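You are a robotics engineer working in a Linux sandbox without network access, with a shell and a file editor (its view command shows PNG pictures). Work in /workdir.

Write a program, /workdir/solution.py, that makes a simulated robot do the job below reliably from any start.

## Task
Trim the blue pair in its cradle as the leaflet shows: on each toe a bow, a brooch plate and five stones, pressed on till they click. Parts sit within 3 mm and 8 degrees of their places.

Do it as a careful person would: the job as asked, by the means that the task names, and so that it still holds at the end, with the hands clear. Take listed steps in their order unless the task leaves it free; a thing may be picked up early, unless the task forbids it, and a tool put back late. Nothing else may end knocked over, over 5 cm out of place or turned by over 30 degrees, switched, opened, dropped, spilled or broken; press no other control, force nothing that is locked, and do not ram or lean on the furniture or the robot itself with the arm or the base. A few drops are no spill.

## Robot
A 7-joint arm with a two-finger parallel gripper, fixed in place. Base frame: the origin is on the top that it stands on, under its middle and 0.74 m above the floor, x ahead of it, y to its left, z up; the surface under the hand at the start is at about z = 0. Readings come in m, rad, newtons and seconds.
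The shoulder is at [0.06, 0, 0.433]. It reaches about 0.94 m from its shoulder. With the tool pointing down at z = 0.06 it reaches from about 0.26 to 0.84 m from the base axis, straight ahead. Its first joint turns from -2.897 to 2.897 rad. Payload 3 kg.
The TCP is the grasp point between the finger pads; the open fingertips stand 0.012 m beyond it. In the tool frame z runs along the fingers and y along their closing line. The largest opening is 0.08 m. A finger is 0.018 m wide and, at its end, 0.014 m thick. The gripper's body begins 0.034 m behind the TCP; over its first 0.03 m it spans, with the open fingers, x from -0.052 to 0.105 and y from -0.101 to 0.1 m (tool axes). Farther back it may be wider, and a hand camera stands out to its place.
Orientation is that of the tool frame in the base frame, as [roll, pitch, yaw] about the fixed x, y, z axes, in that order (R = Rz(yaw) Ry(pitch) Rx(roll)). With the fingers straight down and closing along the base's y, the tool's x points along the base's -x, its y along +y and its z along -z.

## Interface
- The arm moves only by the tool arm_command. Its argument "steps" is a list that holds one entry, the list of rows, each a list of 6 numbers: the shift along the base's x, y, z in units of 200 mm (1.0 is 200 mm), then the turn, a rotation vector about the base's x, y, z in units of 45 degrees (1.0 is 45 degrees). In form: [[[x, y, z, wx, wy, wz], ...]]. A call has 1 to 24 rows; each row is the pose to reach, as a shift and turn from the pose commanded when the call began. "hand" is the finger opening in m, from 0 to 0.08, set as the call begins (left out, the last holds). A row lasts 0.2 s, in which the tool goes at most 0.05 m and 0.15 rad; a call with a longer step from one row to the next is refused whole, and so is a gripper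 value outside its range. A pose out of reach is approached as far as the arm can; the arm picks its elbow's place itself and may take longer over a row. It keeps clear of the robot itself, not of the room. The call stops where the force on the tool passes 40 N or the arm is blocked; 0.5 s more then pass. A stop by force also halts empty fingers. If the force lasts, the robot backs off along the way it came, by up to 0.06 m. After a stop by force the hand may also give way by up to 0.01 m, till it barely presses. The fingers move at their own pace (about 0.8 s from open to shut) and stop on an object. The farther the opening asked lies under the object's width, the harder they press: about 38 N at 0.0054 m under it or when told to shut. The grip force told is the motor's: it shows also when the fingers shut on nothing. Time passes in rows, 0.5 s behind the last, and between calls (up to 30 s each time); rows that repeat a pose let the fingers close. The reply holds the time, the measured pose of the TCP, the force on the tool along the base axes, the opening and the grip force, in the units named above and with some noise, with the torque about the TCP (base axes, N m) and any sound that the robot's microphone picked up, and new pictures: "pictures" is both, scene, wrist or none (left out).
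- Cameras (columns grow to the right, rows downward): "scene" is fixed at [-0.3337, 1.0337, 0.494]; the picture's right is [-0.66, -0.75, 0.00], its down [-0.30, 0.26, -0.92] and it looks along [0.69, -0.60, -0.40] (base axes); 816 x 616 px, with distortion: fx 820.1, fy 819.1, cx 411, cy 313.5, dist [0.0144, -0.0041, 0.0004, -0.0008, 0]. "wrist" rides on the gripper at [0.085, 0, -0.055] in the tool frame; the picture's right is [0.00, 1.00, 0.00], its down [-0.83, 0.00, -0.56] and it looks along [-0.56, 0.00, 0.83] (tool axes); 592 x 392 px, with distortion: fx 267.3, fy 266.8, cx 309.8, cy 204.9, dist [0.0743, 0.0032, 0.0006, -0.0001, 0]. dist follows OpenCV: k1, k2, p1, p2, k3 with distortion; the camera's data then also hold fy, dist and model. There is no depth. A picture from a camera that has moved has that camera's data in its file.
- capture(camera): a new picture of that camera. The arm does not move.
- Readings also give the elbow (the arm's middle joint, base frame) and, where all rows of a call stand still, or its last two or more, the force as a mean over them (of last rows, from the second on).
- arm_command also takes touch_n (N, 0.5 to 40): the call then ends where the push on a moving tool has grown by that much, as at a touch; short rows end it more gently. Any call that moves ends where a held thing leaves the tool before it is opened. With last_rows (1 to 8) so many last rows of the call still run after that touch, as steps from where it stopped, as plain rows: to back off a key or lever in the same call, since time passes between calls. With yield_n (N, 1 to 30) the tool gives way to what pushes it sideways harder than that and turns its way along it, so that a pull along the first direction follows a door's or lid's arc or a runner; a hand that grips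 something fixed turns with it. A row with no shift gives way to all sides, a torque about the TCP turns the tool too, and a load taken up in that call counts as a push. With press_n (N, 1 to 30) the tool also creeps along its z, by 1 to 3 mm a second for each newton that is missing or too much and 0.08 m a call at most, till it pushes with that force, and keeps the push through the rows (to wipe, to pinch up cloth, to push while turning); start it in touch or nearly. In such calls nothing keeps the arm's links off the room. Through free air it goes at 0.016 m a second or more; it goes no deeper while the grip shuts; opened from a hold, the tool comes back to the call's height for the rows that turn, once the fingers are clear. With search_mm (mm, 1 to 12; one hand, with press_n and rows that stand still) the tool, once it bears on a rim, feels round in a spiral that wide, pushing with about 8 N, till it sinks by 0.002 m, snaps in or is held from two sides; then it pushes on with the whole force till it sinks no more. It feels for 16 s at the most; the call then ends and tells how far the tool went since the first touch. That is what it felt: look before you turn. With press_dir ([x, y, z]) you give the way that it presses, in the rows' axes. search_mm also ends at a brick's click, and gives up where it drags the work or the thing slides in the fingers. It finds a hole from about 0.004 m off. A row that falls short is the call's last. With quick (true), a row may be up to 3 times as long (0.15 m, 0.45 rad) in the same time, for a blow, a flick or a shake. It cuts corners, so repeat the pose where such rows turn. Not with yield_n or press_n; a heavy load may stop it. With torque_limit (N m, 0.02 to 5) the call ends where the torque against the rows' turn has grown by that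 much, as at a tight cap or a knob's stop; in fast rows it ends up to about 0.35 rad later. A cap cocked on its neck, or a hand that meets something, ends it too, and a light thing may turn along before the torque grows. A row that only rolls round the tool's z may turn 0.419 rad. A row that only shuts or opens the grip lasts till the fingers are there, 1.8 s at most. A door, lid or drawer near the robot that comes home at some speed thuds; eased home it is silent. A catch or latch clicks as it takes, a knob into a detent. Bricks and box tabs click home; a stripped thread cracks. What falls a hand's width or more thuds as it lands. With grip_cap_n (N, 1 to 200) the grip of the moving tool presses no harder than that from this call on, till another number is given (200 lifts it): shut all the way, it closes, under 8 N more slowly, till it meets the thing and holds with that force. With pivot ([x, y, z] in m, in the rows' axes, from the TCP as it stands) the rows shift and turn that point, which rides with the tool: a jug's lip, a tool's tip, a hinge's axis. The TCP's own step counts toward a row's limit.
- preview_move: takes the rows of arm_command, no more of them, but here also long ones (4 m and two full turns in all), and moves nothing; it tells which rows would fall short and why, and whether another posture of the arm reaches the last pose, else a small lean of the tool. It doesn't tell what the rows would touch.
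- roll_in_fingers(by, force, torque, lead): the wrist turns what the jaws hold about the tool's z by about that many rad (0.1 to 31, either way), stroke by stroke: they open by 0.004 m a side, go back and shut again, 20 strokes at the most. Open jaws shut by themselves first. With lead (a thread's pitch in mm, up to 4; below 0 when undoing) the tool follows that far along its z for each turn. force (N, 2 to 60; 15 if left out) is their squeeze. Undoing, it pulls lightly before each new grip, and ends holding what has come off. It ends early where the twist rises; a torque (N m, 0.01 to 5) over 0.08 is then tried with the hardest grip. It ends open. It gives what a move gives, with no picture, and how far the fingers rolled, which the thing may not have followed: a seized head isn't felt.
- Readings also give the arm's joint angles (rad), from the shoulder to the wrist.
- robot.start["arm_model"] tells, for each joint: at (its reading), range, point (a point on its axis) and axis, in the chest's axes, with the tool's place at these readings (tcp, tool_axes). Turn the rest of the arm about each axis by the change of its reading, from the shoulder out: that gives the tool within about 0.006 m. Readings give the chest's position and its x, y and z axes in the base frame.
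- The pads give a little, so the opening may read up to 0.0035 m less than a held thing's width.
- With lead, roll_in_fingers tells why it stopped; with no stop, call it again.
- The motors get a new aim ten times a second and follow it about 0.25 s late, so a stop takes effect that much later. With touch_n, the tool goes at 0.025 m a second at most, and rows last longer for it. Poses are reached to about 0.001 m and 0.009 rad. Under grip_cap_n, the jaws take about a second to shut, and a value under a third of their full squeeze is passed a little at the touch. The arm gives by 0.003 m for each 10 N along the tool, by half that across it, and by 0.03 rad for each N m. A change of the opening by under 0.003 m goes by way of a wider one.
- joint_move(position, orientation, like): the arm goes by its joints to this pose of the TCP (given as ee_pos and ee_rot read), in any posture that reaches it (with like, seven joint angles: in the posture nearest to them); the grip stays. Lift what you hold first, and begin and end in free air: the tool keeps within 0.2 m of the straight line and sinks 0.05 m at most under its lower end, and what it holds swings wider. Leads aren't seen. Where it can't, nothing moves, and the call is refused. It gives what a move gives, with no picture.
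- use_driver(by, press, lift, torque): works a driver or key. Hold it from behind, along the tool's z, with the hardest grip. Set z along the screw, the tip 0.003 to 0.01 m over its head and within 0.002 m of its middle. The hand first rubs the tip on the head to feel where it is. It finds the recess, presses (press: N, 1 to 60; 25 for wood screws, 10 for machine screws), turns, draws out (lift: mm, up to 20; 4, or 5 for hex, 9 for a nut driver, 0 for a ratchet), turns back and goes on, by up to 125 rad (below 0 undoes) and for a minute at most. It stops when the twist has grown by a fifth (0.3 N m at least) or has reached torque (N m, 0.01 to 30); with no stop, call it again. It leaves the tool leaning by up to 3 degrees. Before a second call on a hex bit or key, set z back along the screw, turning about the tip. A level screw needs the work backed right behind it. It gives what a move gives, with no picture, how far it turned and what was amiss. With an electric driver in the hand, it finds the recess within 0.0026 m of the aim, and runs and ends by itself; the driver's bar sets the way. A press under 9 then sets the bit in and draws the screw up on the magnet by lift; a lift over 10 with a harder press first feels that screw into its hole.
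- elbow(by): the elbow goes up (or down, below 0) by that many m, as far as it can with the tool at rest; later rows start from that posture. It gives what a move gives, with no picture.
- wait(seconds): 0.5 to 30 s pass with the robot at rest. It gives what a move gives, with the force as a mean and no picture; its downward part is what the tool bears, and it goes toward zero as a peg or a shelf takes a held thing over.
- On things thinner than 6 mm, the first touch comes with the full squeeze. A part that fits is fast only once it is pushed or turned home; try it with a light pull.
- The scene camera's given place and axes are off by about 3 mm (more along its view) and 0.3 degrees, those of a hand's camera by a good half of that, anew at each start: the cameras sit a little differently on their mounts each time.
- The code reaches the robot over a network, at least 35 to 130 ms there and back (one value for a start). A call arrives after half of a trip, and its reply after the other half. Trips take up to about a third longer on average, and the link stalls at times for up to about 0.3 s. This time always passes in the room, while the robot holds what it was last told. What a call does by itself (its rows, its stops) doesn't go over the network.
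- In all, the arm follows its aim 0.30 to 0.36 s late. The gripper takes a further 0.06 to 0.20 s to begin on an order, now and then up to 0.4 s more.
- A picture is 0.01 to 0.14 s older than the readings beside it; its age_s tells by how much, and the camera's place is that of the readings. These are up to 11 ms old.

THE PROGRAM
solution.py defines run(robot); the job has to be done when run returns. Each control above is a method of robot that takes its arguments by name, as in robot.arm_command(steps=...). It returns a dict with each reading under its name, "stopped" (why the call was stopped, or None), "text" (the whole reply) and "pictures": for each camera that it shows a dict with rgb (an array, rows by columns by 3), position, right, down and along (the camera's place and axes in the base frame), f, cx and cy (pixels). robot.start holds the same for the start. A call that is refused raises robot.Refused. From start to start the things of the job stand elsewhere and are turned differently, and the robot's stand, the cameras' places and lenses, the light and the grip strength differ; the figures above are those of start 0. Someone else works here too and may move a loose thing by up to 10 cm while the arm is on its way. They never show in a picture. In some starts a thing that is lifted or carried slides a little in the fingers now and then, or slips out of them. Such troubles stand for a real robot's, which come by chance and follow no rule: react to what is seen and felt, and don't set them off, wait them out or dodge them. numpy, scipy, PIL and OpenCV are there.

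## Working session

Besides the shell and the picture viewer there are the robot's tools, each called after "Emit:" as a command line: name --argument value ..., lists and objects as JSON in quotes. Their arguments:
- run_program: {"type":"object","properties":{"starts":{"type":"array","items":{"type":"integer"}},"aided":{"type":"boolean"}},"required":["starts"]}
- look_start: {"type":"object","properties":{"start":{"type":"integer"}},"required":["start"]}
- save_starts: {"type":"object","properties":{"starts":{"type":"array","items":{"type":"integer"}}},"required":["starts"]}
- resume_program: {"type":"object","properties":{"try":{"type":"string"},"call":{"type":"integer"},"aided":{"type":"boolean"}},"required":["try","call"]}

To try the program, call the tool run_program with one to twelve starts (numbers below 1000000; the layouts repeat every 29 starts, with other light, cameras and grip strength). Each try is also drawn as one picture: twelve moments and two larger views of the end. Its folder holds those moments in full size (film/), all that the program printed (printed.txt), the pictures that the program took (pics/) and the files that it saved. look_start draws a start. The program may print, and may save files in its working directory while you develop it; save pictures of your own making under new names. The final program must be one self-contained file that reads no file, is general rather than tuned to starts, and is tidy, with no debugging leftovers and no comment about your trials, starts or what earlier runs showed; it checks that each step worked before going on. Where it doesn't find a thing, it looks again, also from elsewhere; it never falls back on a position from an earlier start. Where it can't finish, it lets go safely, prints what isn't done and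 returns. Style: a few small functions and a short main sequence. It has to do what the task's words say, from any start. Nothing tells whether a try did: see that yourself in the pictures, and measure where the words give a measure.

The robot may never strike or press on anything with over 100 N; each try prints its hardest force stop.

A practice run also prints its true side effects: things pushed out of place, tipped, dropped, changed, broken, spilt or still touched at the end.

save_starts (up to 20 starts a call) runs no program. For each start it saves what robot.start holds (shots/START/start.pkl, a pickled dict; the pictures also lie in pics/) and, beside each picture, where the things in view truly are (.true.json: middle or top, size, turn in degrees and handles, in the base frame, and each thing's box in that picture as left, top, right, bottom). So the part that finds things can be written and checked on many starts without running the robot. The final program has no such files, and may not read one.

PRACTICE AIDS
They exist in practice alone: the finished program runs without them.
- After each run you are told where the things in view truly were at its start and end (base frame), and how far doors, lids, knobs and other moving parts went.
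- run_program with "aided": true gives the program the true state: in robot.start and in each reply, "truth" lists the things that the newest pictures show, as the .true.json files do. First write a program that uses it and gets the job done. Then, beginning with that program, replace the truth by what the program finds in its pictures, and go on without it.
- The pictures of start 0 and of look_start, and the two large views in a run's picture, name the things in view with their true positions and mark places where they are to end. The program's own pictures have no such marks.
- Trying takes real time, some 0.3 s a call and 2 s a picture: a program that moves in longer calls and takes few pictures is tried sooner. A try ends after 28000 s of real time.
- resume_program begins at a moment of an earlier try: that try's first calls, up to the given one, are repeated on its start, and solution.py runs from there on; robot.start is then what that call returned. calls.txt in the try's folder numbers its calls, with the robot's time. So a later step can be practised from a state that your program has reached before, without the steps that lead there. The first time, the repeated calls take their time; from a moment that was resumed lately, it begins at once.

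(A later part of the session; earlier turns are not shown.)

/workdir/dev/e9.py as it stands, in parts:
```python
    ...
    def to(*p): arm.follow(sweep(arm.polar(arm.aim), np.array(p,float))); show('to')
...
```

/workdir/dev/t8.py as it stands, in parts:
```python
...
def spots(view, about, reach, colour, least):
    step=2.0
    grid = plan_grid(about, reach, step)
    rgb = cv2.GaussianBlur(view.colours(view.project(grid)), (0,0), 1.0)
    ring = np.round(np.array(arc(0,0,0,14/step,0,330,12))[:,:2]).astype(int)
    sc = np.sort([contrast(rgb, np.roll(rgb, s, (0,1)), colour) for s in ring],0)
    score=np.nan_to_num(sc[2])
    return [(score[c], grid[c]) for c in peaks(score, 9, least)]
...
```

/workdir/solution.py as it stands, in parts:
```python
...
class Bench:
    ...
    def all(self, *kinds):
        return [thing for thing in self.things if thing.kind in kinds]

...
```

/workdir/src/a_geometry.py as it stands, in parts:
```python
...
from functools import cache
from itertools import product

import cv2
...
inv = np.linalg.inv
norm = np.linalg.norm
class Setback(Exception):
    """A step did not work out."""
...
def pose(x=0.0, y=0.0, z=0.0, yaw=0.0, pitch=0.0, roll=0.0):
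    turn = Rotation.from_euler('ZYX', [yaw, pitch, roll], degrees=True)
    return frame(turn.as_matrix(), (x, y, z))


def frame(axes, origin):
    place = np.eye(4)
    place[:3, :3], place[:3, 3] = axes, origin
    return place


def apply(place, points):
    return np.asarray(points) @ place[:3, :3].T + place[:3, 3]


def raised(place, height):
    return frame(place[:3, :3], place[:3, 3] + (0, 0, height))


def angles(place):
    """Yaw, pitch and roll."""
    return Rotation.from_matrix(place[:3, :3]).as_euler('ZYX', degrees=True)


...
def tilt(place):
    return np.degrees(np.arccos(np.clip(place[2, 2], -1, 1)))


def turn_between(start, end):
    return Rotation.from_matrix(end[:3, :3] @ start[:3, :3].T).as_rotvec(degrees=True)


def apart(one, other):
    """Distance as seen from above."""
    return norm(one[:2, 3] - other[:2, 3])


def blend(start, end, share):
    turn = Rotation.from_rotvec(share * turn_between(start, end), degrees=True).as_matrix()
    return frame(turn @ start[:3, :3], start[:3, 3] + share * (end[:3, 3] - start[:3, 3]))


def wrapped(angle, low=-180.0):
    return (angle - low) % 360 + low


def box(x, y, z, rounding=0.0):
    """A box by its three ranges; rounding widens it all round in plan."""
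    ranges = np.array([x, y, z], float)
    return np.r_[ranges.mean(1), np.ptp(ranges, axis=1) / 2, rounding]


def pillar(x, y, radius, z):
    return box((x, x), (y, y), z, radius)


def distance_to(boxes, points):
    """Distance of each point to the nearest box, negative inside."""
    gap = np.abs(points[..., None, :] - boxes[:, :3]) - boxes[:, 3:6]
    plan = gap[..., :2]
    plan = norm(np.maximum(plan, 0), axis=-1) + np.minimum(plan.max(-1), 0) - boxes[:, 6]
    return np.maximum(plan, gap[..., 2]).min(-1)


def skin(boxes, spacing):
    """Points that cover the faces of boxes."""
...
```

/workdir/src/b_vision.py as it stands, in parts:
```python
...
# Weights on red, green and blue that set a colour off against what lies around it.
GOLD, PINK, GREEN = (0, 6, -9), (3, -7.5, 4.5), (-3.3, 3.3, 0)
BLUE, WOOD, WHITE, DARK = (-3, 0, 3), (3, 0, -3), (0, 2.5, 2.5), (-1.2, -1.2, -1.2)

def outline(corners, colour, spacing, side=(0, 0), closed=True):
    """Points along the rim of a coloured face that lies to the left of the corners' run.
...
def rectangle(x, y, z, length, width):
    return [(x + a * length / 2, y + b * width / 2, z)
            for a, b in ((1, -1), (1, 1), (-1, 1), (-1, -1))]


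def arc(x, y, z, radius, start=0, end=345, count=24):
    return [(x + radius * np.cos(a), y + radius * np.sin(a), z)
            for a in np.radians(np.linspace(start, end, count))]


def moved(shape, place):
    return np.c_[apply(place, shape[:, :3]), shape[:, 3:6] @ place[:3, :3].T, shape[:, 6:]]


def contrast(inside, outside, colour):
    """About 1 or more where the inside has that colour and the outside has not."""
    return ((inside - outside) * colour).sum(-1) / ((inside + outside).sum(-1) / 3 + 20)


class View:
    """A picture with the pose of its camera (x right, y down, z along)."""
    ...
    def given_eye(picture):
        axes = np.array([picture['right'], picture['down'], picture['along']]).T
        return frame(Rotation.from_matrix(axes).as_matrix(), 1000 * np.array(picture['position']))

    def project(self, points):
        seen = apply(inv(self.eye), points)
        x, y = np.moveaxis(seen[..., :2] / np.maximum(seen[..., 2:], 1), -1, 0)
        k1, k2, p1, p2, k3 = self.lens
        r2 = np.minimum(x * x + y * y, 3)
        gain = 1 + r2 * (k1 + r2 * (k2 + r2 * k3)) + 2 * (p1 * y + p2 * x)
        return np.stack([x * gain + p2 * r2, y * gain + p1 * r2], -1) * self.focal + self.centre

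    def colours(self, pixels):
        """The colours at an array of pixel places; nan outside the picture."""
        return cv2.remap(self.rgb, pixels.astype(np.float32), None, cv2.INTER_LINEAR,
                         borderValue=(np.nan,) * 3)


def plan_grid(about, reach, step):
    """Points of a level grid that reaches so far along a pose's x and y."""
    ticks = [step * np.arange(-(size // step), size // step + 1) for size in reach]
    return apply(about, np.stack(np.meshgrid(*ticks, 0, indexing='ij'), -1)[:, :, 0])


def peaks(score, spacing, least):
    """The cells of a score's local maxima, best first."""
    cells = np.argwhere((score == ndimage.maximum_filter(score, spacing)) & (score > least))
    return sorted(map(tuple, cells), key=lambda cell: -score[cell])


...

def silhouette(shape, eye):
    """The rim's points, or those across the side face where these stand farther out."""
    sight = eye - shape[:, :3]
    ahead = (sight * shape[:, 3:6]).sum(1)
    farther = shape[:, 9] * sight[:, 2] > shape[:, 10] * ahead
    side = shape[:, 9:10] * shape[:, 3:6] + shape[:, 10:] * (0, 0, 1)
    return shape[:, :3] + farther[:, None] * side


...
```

```bash
cd /workdir && python3 - <<'E'
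s=open('src/a_geometry.py').read()
s=s.replace("from itertools import product\n","from heapq import heappop, heappush\nfrom itertools import product\n")
s=s.replace('''def distance_to(boxes, points):
    """Distance of each point to the nearest box, negative inside."""
    gap = np.abs(points[..., None, :] - boxes[:, :3]) - boxes[:, 3:6]
    plan = gap[..., :2]
    plan = norm(np.maximum(plan, 0), axis=-1) + np.minimum(plan.max(-1), 0) - boxes[:, 6]
    return np.maximum(plan, gap[..., 2]).min(-1)
''','''def gaps(boxes, points):
    """How far each point keeps from each box, in plan and in height; negative inside."""
    gap = np.abs(points[..., None, :] - boxes[:, :3]) - boxes[:, 3:6]
    plan = gap[..., :2]
    plan = norm(np.maximum(plan, 0), axis=-1) + np.minimum(plan.max(-1), 0) - boxes[:, 6]
    return plan, gap[..., 2]
''')
open('src/a_geometry.py','w').write(s)
s=open('src/b_vision.py').read()
s=s.replace('''GOLD, PINK, GREEN = (0, 6, -9), (3, -7.5, 4.5), (-3.3, 3.3, 0)
''','''GOLD, YELLOW, PINK, GREEN = (0, 6, -9), (3, 1.5, -6.5), (3, -7.5, 4.5), (-3.3, 3.3, 0)
''')
s=s.replace('''                         borderValue=(np.nan,) * 3)
''','''                         borderValue=(np.nan,) * 3)

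    def hide(self, points):
        """Blank what a convex body covers."""
        corners = np.clip(self.project(points), -5000, 5000).astype(np.int32)
        mask = cv2.fillConvexPoly(np.zeros(self.rgb.shape[:2], np.uint8), cv2.convexHull(corners), 1)
        self.rgb[mask > 0] = np.nan
''')
s=s.replace('''def silhouette(''','''def spots(view, colour, about, reach, least):
    """Where the picture shows a speck of a colour on a level, as (score, pose)."""
    grid = plan_grid(about, reach, 2.0)
    rgb = cv2.GaussianBlur(view.colours(view.project(grid)), (5, 5), 1.0)
    ring = np.round(arc(0, 0, 0, 7, 0, 330, 12))[:, :2].astype(int)
    rises = [contrast(rgb, np.roll(rgb, shift, (0, 1)), np.float32(colour)) for shift in ring]
    score = np.sort(np.nan_to_num(rises), 0)[2]
    return [(score[cell], pose(*grid[cell])) for cell in peaks(score, 9, least)]


def silhouette(''')
open('src/b_vision.py','w').write(s)
E
cat > src/c_things.py <<'E'
# ---------------------------------------------------------------- the things of the job

@dataclass(eq=False)
class Kind:
    """What a sort of thing looks like and takes up, in a frame at the middle of its underside."""
    name: str
    shape: np.ndarray
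    solid: list
    symmetry: int = 360     # the turn after which it looks the same
    step: float = 2.0       # grid on which it is looked for

    def __post_init__(self):
        self.solid = np.array(self.solid)
        self.radius = norm(self.shape[:, :2], axis=1).max()

    @property
    def yaws(self):
        return np.arange(0, self.symmetry, min(15, 1.5 * np.degrees(self.step / self.radius)))

    @property
    def turns(self):
        return [pose(yaw=yaw) for yaw in range(0, 360, self.symmetry)]


@dataclass(eq=False)
class Part(Kind):
    holds: tuple = ()       # (cost, pose of the fingertips, width between them)
    travel: float = 0.0     # way from meeting its post, pin or socket until it is seated
    push: float = 10.0      # force that seats it, N
    distance: float = 100.0  # height from which it is looked at closely
    fallen: tuple = ()      # (shape, pose) of the other ways in which it comes to rest


def shoe_kind(name, outward, sticker):
    """The frame lies under the post, with x towards the heel."""
    vamp = [(45, 38), (28, 38), (10, 35), (-10, 28), (-30, 18), (-50, 7.5), (-66, -2.5),
            (-50, -13), (-30, -23), (-10, -32), (10, -36), (28, -37), (42, -35)]
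    vamp = [(x, outward * y, 12) for x, y in vamp[::outward]]
    label = [(x, y, z + 0.3 * (x - 141.9)) for x, y, z in arc(141.9, outward * 0.9, 62.5, 11)]
    shape = np.vstack([outline(rectangle(0, 0, 44.5, 15.5, 21.5), GOLD, 1.5, side=(0, -5)),
                       outline(label, sticker, 3), outline(vamp, BLUE, 8, closed=False)])
    solid = [box((-66, -25), (-20, 20), (0, 29)), box((-25, -9), (-32, 32), (0, 39)),
             box((-9, 16), (-37, 37), (0, 44.5)), box((16, 85), (-38, 38), (0, 38)),
             box((85, 123), (-27, 27), (0, 58)), box((123, 182), (-32, 32), (0, 108)),
             box((-3, 3), (-3, 3), (0, 59.5))]
    return Part(name, shape, solid, step=3.0, holds=[(0, pose(86, outward * 3.5, 20), 50)],
                travel=18.0, push=4.0, distance=150.0)


def bow_kind():
    quarter = [(7.5, 0), (7.5, 8.5), (7, 8.6), (13.6, 30.5), (13.7, 33), (12, 35.4), (9, 36.3)]
    half = quarter + [(-x, y) for x, y in quarter[:0:-1]]
    rim = [(side * x, side * y, 6) for side in (1, -1) for x, y in half]
    solid = [box((-7.5, 7.5), (-9, 9), (0, 6)), box((-11, 11), (-22, 22), (0, 6))]
    solid += [box((-14, 14), sorted((side * 22, side * 37)), (0, 6)) for side in (1, -1)]
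    return Part('bow', outline(rim, WHITE, 2, side=(0, -5)), solid, symmetry=180,
                holds=[(0, pose(z=1.2, yaw=90), 15)], travel=14.5)


def plate_kind():
    lobe = outline(arc(12, 12, 3, 7.5, -90, 180, 18), GOLD, 2, side=(0, -3), closed=False)
    flank = outline([(12, -4.5, 3), (12, 4.5, 3)], GOLD, 2, side=(0, -3), closed=False)
    shape = np.vstack([moved(np.vstack([lobe, flank]), pose(yaw=yaw)) for yaw in range(0, 360, 90)])
    solid = [pillar(x, y, radius, (0, top)) for x, y in PINS for radius, top in ((7.5, 3), (2, 8))]
    holds = [(0, pose(z=-2.5), 37), (8, pose(z=0.6), 37), (6, pose(z=-2, yaw=45), 49)]
    return Part('brooch plate', shape, solid, symmetry=90, step=1.5, holds=holds, travel=8.5)


def stone_kind(name, colour, girth, cup, height, gem, bore, holds):
    """A gem in a gold cup of some radius and height, with a bore underneath."""
    girdle = outline(arc(0, 0, cup, gem, 0, 350, 36), colour, gem, side=(-0.15 * gem, 0.38 * gem))
    cup_rim = [(cup / 2, girth), (-cup / 2, girth), (-cup / 2, -girth), (cup / 2, -girth)]
    crown = [(cup / 2, -gem), (height - cup / 2, -0.6 * gem), (height - cup / 2, 0.6 * gem),
             (cup / 2, gem)]
    on_side = np.vstack([outline([(*p, girth) for p in cup_rim], GOLD, girth / 4, closed=False),
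                         outline([(*p, girth) for p in crown], colour, girth / 4)])
    on_head = np.vstack([outline(arc(0, 0, height, girth), GOLD, girth, side=(0, -cup)),
                         outline(arc(0, 0, height, bore), DARK, bore)])
    fallen = [(on_side, pose(-cup / 2, 0, girth, pitch=90)), (on_head, pose(z=height, pitch=180))]
    return Part(name, girdle, [pillar(0, 0, girth, (0, height))], symmetry=15, step=gem / 4,
                holds=[(0, tips, 2 * girth) for tips in holds], travel=5.5, push=20.0, fallen=fallen)


def cradle_kind():
    """x points from the toes to the heels, y to the right shoe's side."""
    faces = [outline(rectangle(0, 0, 18, 260, 230), WOOD, 12, side=(0, -18)),
             outline(arc(-113, 92, 18, 11), YELLOW, 6), outline(arc(-113, -92, 18, 11), GREEN, 6)]
    solid = [box((-130, 130), (-115, 115), (0, 18))]
    for y in (57.5, -57.5):
        faces.append(outline(rectangle(97, y, 26, 38, 38), DARK, 6, side=(0, -8)))
        solid.append(box((78, 116), (y - 19, y + 19), (0, 26)))
    solid += [pillar(-87.3, y, 5, (0, 36)) for y in (-85, -26.7, 26.7, 85)]
    return Kind('cradle', np.vstack(faces), solid, step=4.0)


def mat_kind():
    """x points away from the robot."""
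    corners = rectangle(0, 0, MAT_TOP, 380, 972)
    sides = [outline([corners[k - 1], corners[k]], (-2, -1, 0), spacing, closed=False)
             for k, spacing in enumerate((8, 20, 8, 20))]
    return Kind('mat', np.vstack(sides), [box((-190, 190), (-486, 486), (-50, MAT_TOP))],
                symmetry=180, step=8.0)


def leaflet_kind():
    """The frame lies at the middle of its foot; it leans back along x, towards a wall."""
    rim = [(60, 210, 104), (0, 210, 0), (0, -210, 0), (60, -210, 104)]
    sides = [outline(rim[k:k + 2], (-3, 0, 4), 5, closed=False) for k in (0, 2)]
    solid = [box((x, 220), (-213, 213), (0, 1.73 * x + 9)) for x in range(0, 155, 5)]
    return Kind('leaflet', np.vstack(sides + [outline(rim[1:3], WHITE, 15, closed=False)]),
                solid + [box((200, 400), (-2000, 2000), (0, 2000))], step=4.0)


PINS = ((12, 12), (-12, 12), (-12, -12), (12, -12))
MAT_TOP = 9.0
RACK = Kind('rack', outline(rectangle(0, 0, 3, 270, 55), WOOD, 6, side=(0, -3)),
            [box((-137, 137), (-28, 28), (0, 3)), box((-137, 137), (-11.5, 11.5), (0, 12))],
            symmetry=180, step=3.0)
MAT, LEAFLET, CRADLE = mat_kind(), leaflet_kind(), cradle_kind()
LEFT_SHOE, RIGHT_SHOE = shoe_kind('left shoe', -1, GREEN), shoe_kind('right shoe', 1, YELLOW)
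BOW, PLATE = bow_kind(), plate_kind()
PINK_STONE = stone_kind('pink stone', PINK, girth=6.5, cup=7.9, height=11, gem=5.75, bore=2.4,
                        holds=[pose(3, 0, 2), pose(-3, 0, 2)])
GREEN_STONE = stone_kind('centre stone', GREEN, girth=9, cup=14, height=19, gem=7.7, bore=4.2,
                         holds=[pose(z=11.7)])
SHOES, STONES = (LEFT_SHOE, RIGHT_SHOE), (PINK_STONE, GREEN_STONE)


@dataclass(eq=False)
class Thing:
    """A thing that lies loose, or rides on a parent: the cradle, another part or the arm."""
    kind: Kind
    local: np.ndarray
    parent: object = None
    score: float = 1.0      # how clearly it was seen

    @property
    def place(self):
        return self.local if self.parent is None else self.parent.place @ self.local

    @property
    def middle(self):
        return apply(self.place, self.kind.solid[:, :3].mean(0))

    def seen_at(self, place):
        self.local = place if self.parent is None else inv(self.parent.place) @ place

    def hand_to(self, parent):
        place, self.parent = self.place, parent
        self.seen_at(place)


E
cat > src/d_arm.py <<'E'
# ---------------------------------------------------------------- the arm

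SHOULDER = np.array([60.0, 0.0, 433.0])
STRETCH = (217.0, 716.0)    # least and greatest distance from the shoulder to the wrist
TWIST = (-142.0, 232.0)     # range of the hand's yaw against the arm's direction
EASY_TWIST = (-95.0, 185.0)
TIP = 12.3                  # the fingertips stand this far beyond the hand's origin
GIVE = np.array([0.15, 0.15, 0.3])  # mm per N
FINGER = np.vstack([skin([box((-9, 9), (0, 14), (-TIP, 8))], 4.5),
                    skin([box((-11, 11), (4, 28), (14, 34))], 10)])
BODY = np.vstack([skin([box((-26, 26), (-105, 105), (31, 110)), box((26, 54), (-26, 26), (42, 85)),
                        box((-103, -70), (-26, 26), (45, 90)),
                        box((-115, -100), (-26, 26), (63, 90))], 16),
                  skin([pillar(0, 0, 52, (110, 160)), pillar(0, 0, 100, (160, 260))], 35)])


def fingers(opening):
    finger = FINGER + (0, opening / 2, 0)
    return finger, finger * (1, -1, 1)


def stretch(hand):
    up = hand[:3, 2]
    flange = hand[:3, 3] + 207 * up - SHOULDER
    outward = flange * (1, 1, 0)
    outward -= up * (outward @ up)
    return norm(flange - 88 * outward / norm(outward))


def polar(hand):
    """Azimuth, radius, height, twist, pitch and roll."""
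    x, y, _ = hand[:3, 3] - SHOULDER
    azimuth, (yaw, pitch, roll) = np.degrees(np.arctan2(y, x)), angles(hand)
    return np.array([azimuth, np.hypot(x, y), hand[2, 3], yaw - azimuth, pitch, roll])


def from_polar(azimuth, radius, z, twist, pitch, roll):
    """That pose, drawn in or pushed out as far as the arm's reach asks."""
    outward = np.array([np.cos(np.radians(azimuth)), np.sin(np.radians(azimuth)), 0])
    hand = pose(*(SHOULDER + radius * outward)[:2], z, azimuth + twist, pitch, roll)
    for _ in range(100):
        short = np.clip(stretch(hand), STRETCH[0] - 1, STRETCH[1] + 1) - stretch(hand)
        if short == 0:
            break
        hand[:3, 3] += 2 * np.sign(short) * outward
    return hand


def sweep(start, end):
    """The rows that lead from one polar pose to another, round the robot."""
    change = end - start
    way = np.hypot(np.radians(change[0]) * max(start[1], end[1]), norm(change[1:3]))
    turn = norm([change[0] + change[3], *change[4:]])
    count = int(max(way / 36, turn / 7.5)) + 1
    return [from_polar(*(start + change * (k + 1) / count)) for k in range(count)]


def straight(start, end, stride=36.0):
    count = int(max(norm(end[:3, 3] - start[:3, 3]) / stride, norm(turn_between(start, end)) / 7.5))
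    return [blend(start, end, (k + 1) / (count + 1)) for k in range(count + 1)]


class Arm:
    """The robot's controls in terms of absolute hand poses."""

    def __init__(self, robot):
        self.robot, self.load, self.clicked = robot, None, False
        self.note(robot.start)
        self.aim = self.place
        self.mount = inv(self.place) @ View.given_eye(robot.start['pictures']['wrist'])

    def note(self, reply):
        tool = Rotation.from_euler('xyz', reply['ee_rot']).as_matrix()
        self.place = frame(tool * (-1, 1, -1), 1000 * np.array(reply['ee_pos']))
        self.width = 1000 * reply['grip_width']
        self.wrist = -np.degrees(reply['joint angles'][6])
        self.clicked |= any(line.startswith('heard') and ('snap' in line or 'click' in line)
                            for line in reply['text'].splitlines())
        self.reply = reply

    def load_parts(self):
        """Points on each box of what the fingers hold, in the hand's frame."""
        load = self.load
        boxes = load.kind.solid if load else ()
        return [apply(load.local, skin([block], 4 + load.kind.radius / 8)) for block in boxes]

    def view(self, blanked=True):
        """The wrist's latest picture, by default without the fingers and what they hold."""
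        view = View(self.reply['pictures']['wrist'], self.place @ self.mount)
        for points in (*fingers(self.width), *self.load_parts()) if blanked else ():
            view.hide(apply(self.place, points))
        return view

    def polar(self, hand):
        """Polar pose with the twist by which the wrist gets there."""
        values = polar(hand)
        nearest = wrapped(values[3], self.wrist - 180)
        values[3] = nearest if TWIST[0] < nearest < TWIST[1] else wrapped(nearest, -135)
        return values

    def effort(self, hand):
        """How unwelcome a pose is, for the wrist's way and strain and for nearness to the base."""
        _, radius, _, twist, _, _ = self.polar(hand)
        strain = abs(twist - np.clip(twist, *EASY_TWIST))
        return abs(twist - self.wrist) / 120 + strain / 8 + max(0, 320 - radius) / 30

    def rows(self, path):
        rows, last = [], np.zeros(3)
        for hand in path:
            turn = turn_between(self.aim, hand)
            last = min(turn, turn * (1 - 360 / max(norm(turn), 1e-6)), key=lambda t: norm(t - last))
            rows.append([*(hand[:3, 3] - self.aim[:3, 3]) / 200, *last / 45])
        return [np.array(rows).tolist()]

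    def can_follow(self, path):
        path = path[::-1][::1 + len(path) // 24][::-1]
        return 'fall short' not in self.robot.preview_move(steps=self.rows(path))['text']

    def follow(self, path, opening=None, picture=False, **options):
        """Go through the poses; False where something ended the motion early."""
        if opening is not None:
            options['hand'] = opening / 1000
        chunks = -(-len(path) // 24)
        for k in range(chunks):
            part = path[k * len(path) // chunks:(k + 1) * len(path) // chunks]
            pictures = 'wrist' if picture and k == chunks - 1 else 'none'
            self.note(self.robot.arm_command(steps=self.rows(part), pictures=pictures, **options))
            ended = bool(self.reply['stopped']) or 'out of reach' in self.reply['text']
            self.aim = self.place if ended or 'press_n' in options else part[-1]
            if ended:
                return False
        return True

    def travel(self, path, opening=None, picture=False):
        """Follow a path through free air and come to rest."""
        if not self.follow(path + [path[-1]] * 2, opening, picture):
            raise Setback(f"the arm was stopped: {self.reply['stopped'] or 'out of reach'}")
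        strayed = norm(self.place[:3, 3] - self.aim[:3, 3]) > 2.5
        self.aim = blend(self.aim, self.place, 1 if strayed else 0.25)

    def home_in(self, goal):
        """Correct what is left between the hand and a pose that it has gone to."""
        for _ in range(2):
            if apart(self.place, goal) > 0.5:
                self.aim = blend(self.aim, self.place, 0.7)
                self.travel(straight(self.aim, goal))

    def ease(self):
        """Give way until the hand no longer presses on anything."""
        self.follow([self.aim] * 2)
        force = np.array(self.reply['wrist_force'])
        if norm(force) > 3:
            self.follow([pose(*GIVE * force) @ self.aim] * 3)
        self.aim = self.place

    def feel_to(self, goal, force, stride=2.0):
        """Go slowly towards a pose; False if the hand met that force first."""
        return self.follow(straight(self.aim, goal, stride), touch_n=force)

    def press(self, force, search):
        """Press down, feeling round for the hole if need be."""
        self.follow([self.aim] * 3, press_n=force, search_mm=search, press_dir=[0, 0, -1])

    def rise(self, height, picture=False):
        self.travel(straight(self.aim, raised(self.aim, height), 10), picture=picture)

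    def grip(self, opening):
        self.follow([self.aim] * 2, opening)

    def tidy_elbow(self):
        """Near the base, an elbow that has swung aside would spin the forearm to its stop."""
        if abs(self.reply['joint angles'][4]) > 0.3 and EASY_TWIST[0] < self.wrist < EASY_TWIST[1]:
            self.note(self.robot.elbow(by=0.4))


E
cat > src/e_bench.py <<'E'
# ---------------------------------------------------------------- moving about the bench

ROOM = Kind('table and robot stand', MAT.shape,
            [box((-2000, 2000), (-2000, 2000), (-50, 0)), box((-210, 155), (-125, 220), (0, 102))])


class Bench:
    """The arm, the things known to be on the table, and collision-free moves among them."""

    def __init__(self, robot):
        self.arm = Arm(robot)
        self.things = [Thing(ROOM, pose())]
        self.barren = []    # points where a close look found nothing

    def loose(self, *kinds):
        return [thing for thing in self.things if thing.kind in kinds and thing.parent is None]

    def forget(self, things):
        self.things = [thing for thing in self.things if thing not in things]

    def floor(self, point):
        """Height of the surface on which something would lie at a point."""
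        tops = [0.0]
        for thing in self.loose(MAT, RACK, CRADLE):
            boxes = thing.kind.solid
            under = gaps(boxes, apply(inv(thing.place), point))[0] < 0
            tops += list(thing.place[2, 3] + (boxes[:, 2] + boxes[:, 5])[under])
        return round(max(tops), 1)

    def gauge(self, ignored=None):
        """A function that tells how far points keep from everything not carried, up to 40 mm."""
        solids = []
        for thing in self.things:
            if thing is not ignored and thing.parent is not self.arm:
                boxes = thing.kind.solid
                half = boxes[:, 3:6] + boxes[:, 6:] + 40
                solids.append((inv(thing.place), boxes, (boxes[:, :3] - half).min(0),
                               (boxes[:, :3] + half).max(0)))

        def clearance(points, sideways=False):
            least, middle = 40.0, points.mean(0)
            radius = norm(points - middle, axis=1).max()
            for into, boxes, low, high in solids:
                centre = apply(into, middle)
                if norm(centre - np.clip(centre, low, high)) < radius:
                    local = apply(into, points)
                    plan, height = gaps(boxes, local[((local > low) & (local < high)).all(1)])
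                    distances = plan[height < 0.3] if sideways else np.maximum(plan, height)
                    least = distances.min(initial=least)
            return least
        return clearance

    def moving_points(self, opening=None, loaded=True):
        """The hand and its load, in the hand's frame."""
        load = self.arm.load_parts() if loaded else ()
        return np.vstack([BODY, *fingers(opening or self.arm.width), *load])

    def route(self, goal, opening=None):
        """Rows that go up as far as needed, across, and down to a pose."""
        start, end = self.arm.polar(self.arm.aim), self.arm.polar(goal)
        points, clearance = self.moving_points(max(opening or 0, self.arm.width)), self.gauge()
        margin = np.clip(0.2 * apart(self.arm.aim, goal) + 0.1 * abs(end[3] - start[3]), 6, 35)
        over_start, over_end = start.copy(), end.copy()
        for lift in (0, 12, 25, 40, 60, 80, 105, 130, 160, 200):
            over_start[2] = over_end[2] = max(start[2], end[2]) + lift
            across = sweep(over_start, over_end)
            path = [from_polar(*over_start)] + across
            checks = path + [blend(a, b, 0.5) for a, b in zip(path, across)]
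            if all(clearance(apply(hand, points)) > margin for hand in checks):
                break
        up = sweep(start, over_start) if over_start[2] > start[2] + 1 else []
        down = sweep(over_end, end) if over_end[2] > end[2] + 1 else []
        return up + up[-1:] + across + across[-1:] * bool(down) + down

    def go(self, goal, opening=None, picture=False):
        if polar(goal)[1] < 430 and apart(self.arm.aim, goal) > 100:
            self.arm.tidy_elbow()
        self.arm.travel(self.route(goal, opening), opening, picture)

    def ranked(self, options, least, ample, ignored=None, loaded=False):
        """Those (cost, hand pose, opening) that are in reach and free, the best first.

        The hand must keep the least clearance, and should keep an ample one sideways.
        """
        clearance, queue = self.gauge(ignored), []
        points = cache(lambda opening: self.moving_points(opening, loaded))
        for number, (cost, hand, _) in enumerate(options):
            if STRETCH[0] <= stretch(hand) <= STRETCH[1]:
                heappush(queue, (cost + self.arm.effort(hand), number, False))
        while queue:
            cost, number, checked = heappop(queue)
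            _, hand, opening = options[number]
            placed = apply(hand, points(opening))
            if checked:
                yield cost, hand, opening
            elif clearance(placed) >= least:
                tight = max(0, 1 - clearance(placed, sideways=True) / ample)
                heappush(queue, (cost + 12 * tight ** 2, number, True))

    def choose(self, ranked, purpose):
        """The first of some ranked options that the arm can really take: hand pose and opening."""
        for _, hand, opening in islice(ranked, 12):
            _, radius, _, twist, _, _ = self.arm.polar(hand)
            plain = tilt(hand) < 3 and radius > 350 and EASY_TWIST[0] < twist < EASY_TWIST[1]
            if plain or self.arm.can_follow(self.route(hand)):
                return hand, opening
        raise Setback(f'the hand finds no room to {purpose}')

    def look(self, point, height, slant, yaw=None, lean=0):
        """The wrist's view of a point from a height above it, a slant off the vertical."""
        options = []
        for turn, tip, extra in product(range(0, 360, 15), (0, 12, 25, -12), (1, 1.25, 1.6, 2.2)):
            hand = pose(yaw=(yaw or 0) + turn, pitch=lean + tip)
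            back = -np.tan(np.radians(slant)) * pose(yaw=(yaw or 0) + turn)[:3, 0]
            eye = point + extra * height * (back + (0, 0, 1))
            hand[:3, 3] = eye - hand[:3, :3] @ self.arm.mount[:3, 3]
            astray = 0 if yaw is None else abs(wrapped(turn)) / 15
            if -20 < slant + lean + tip - 34 < 15:
                options.append((astray + abs(tip) / 8 + 10 * (extra - 1), hand, None))
        hand, _ = self.choose(self.ranked(options, 8, 15, loaded=True), 'look')
        self.go(hand, None if self.arm.load else 80, picture=True)
        return self.arm.view()


E
sed -i 's/^from itertools import product/from itertools import islice, product/' src/a_geometry.py
```

```text
(no output)
```

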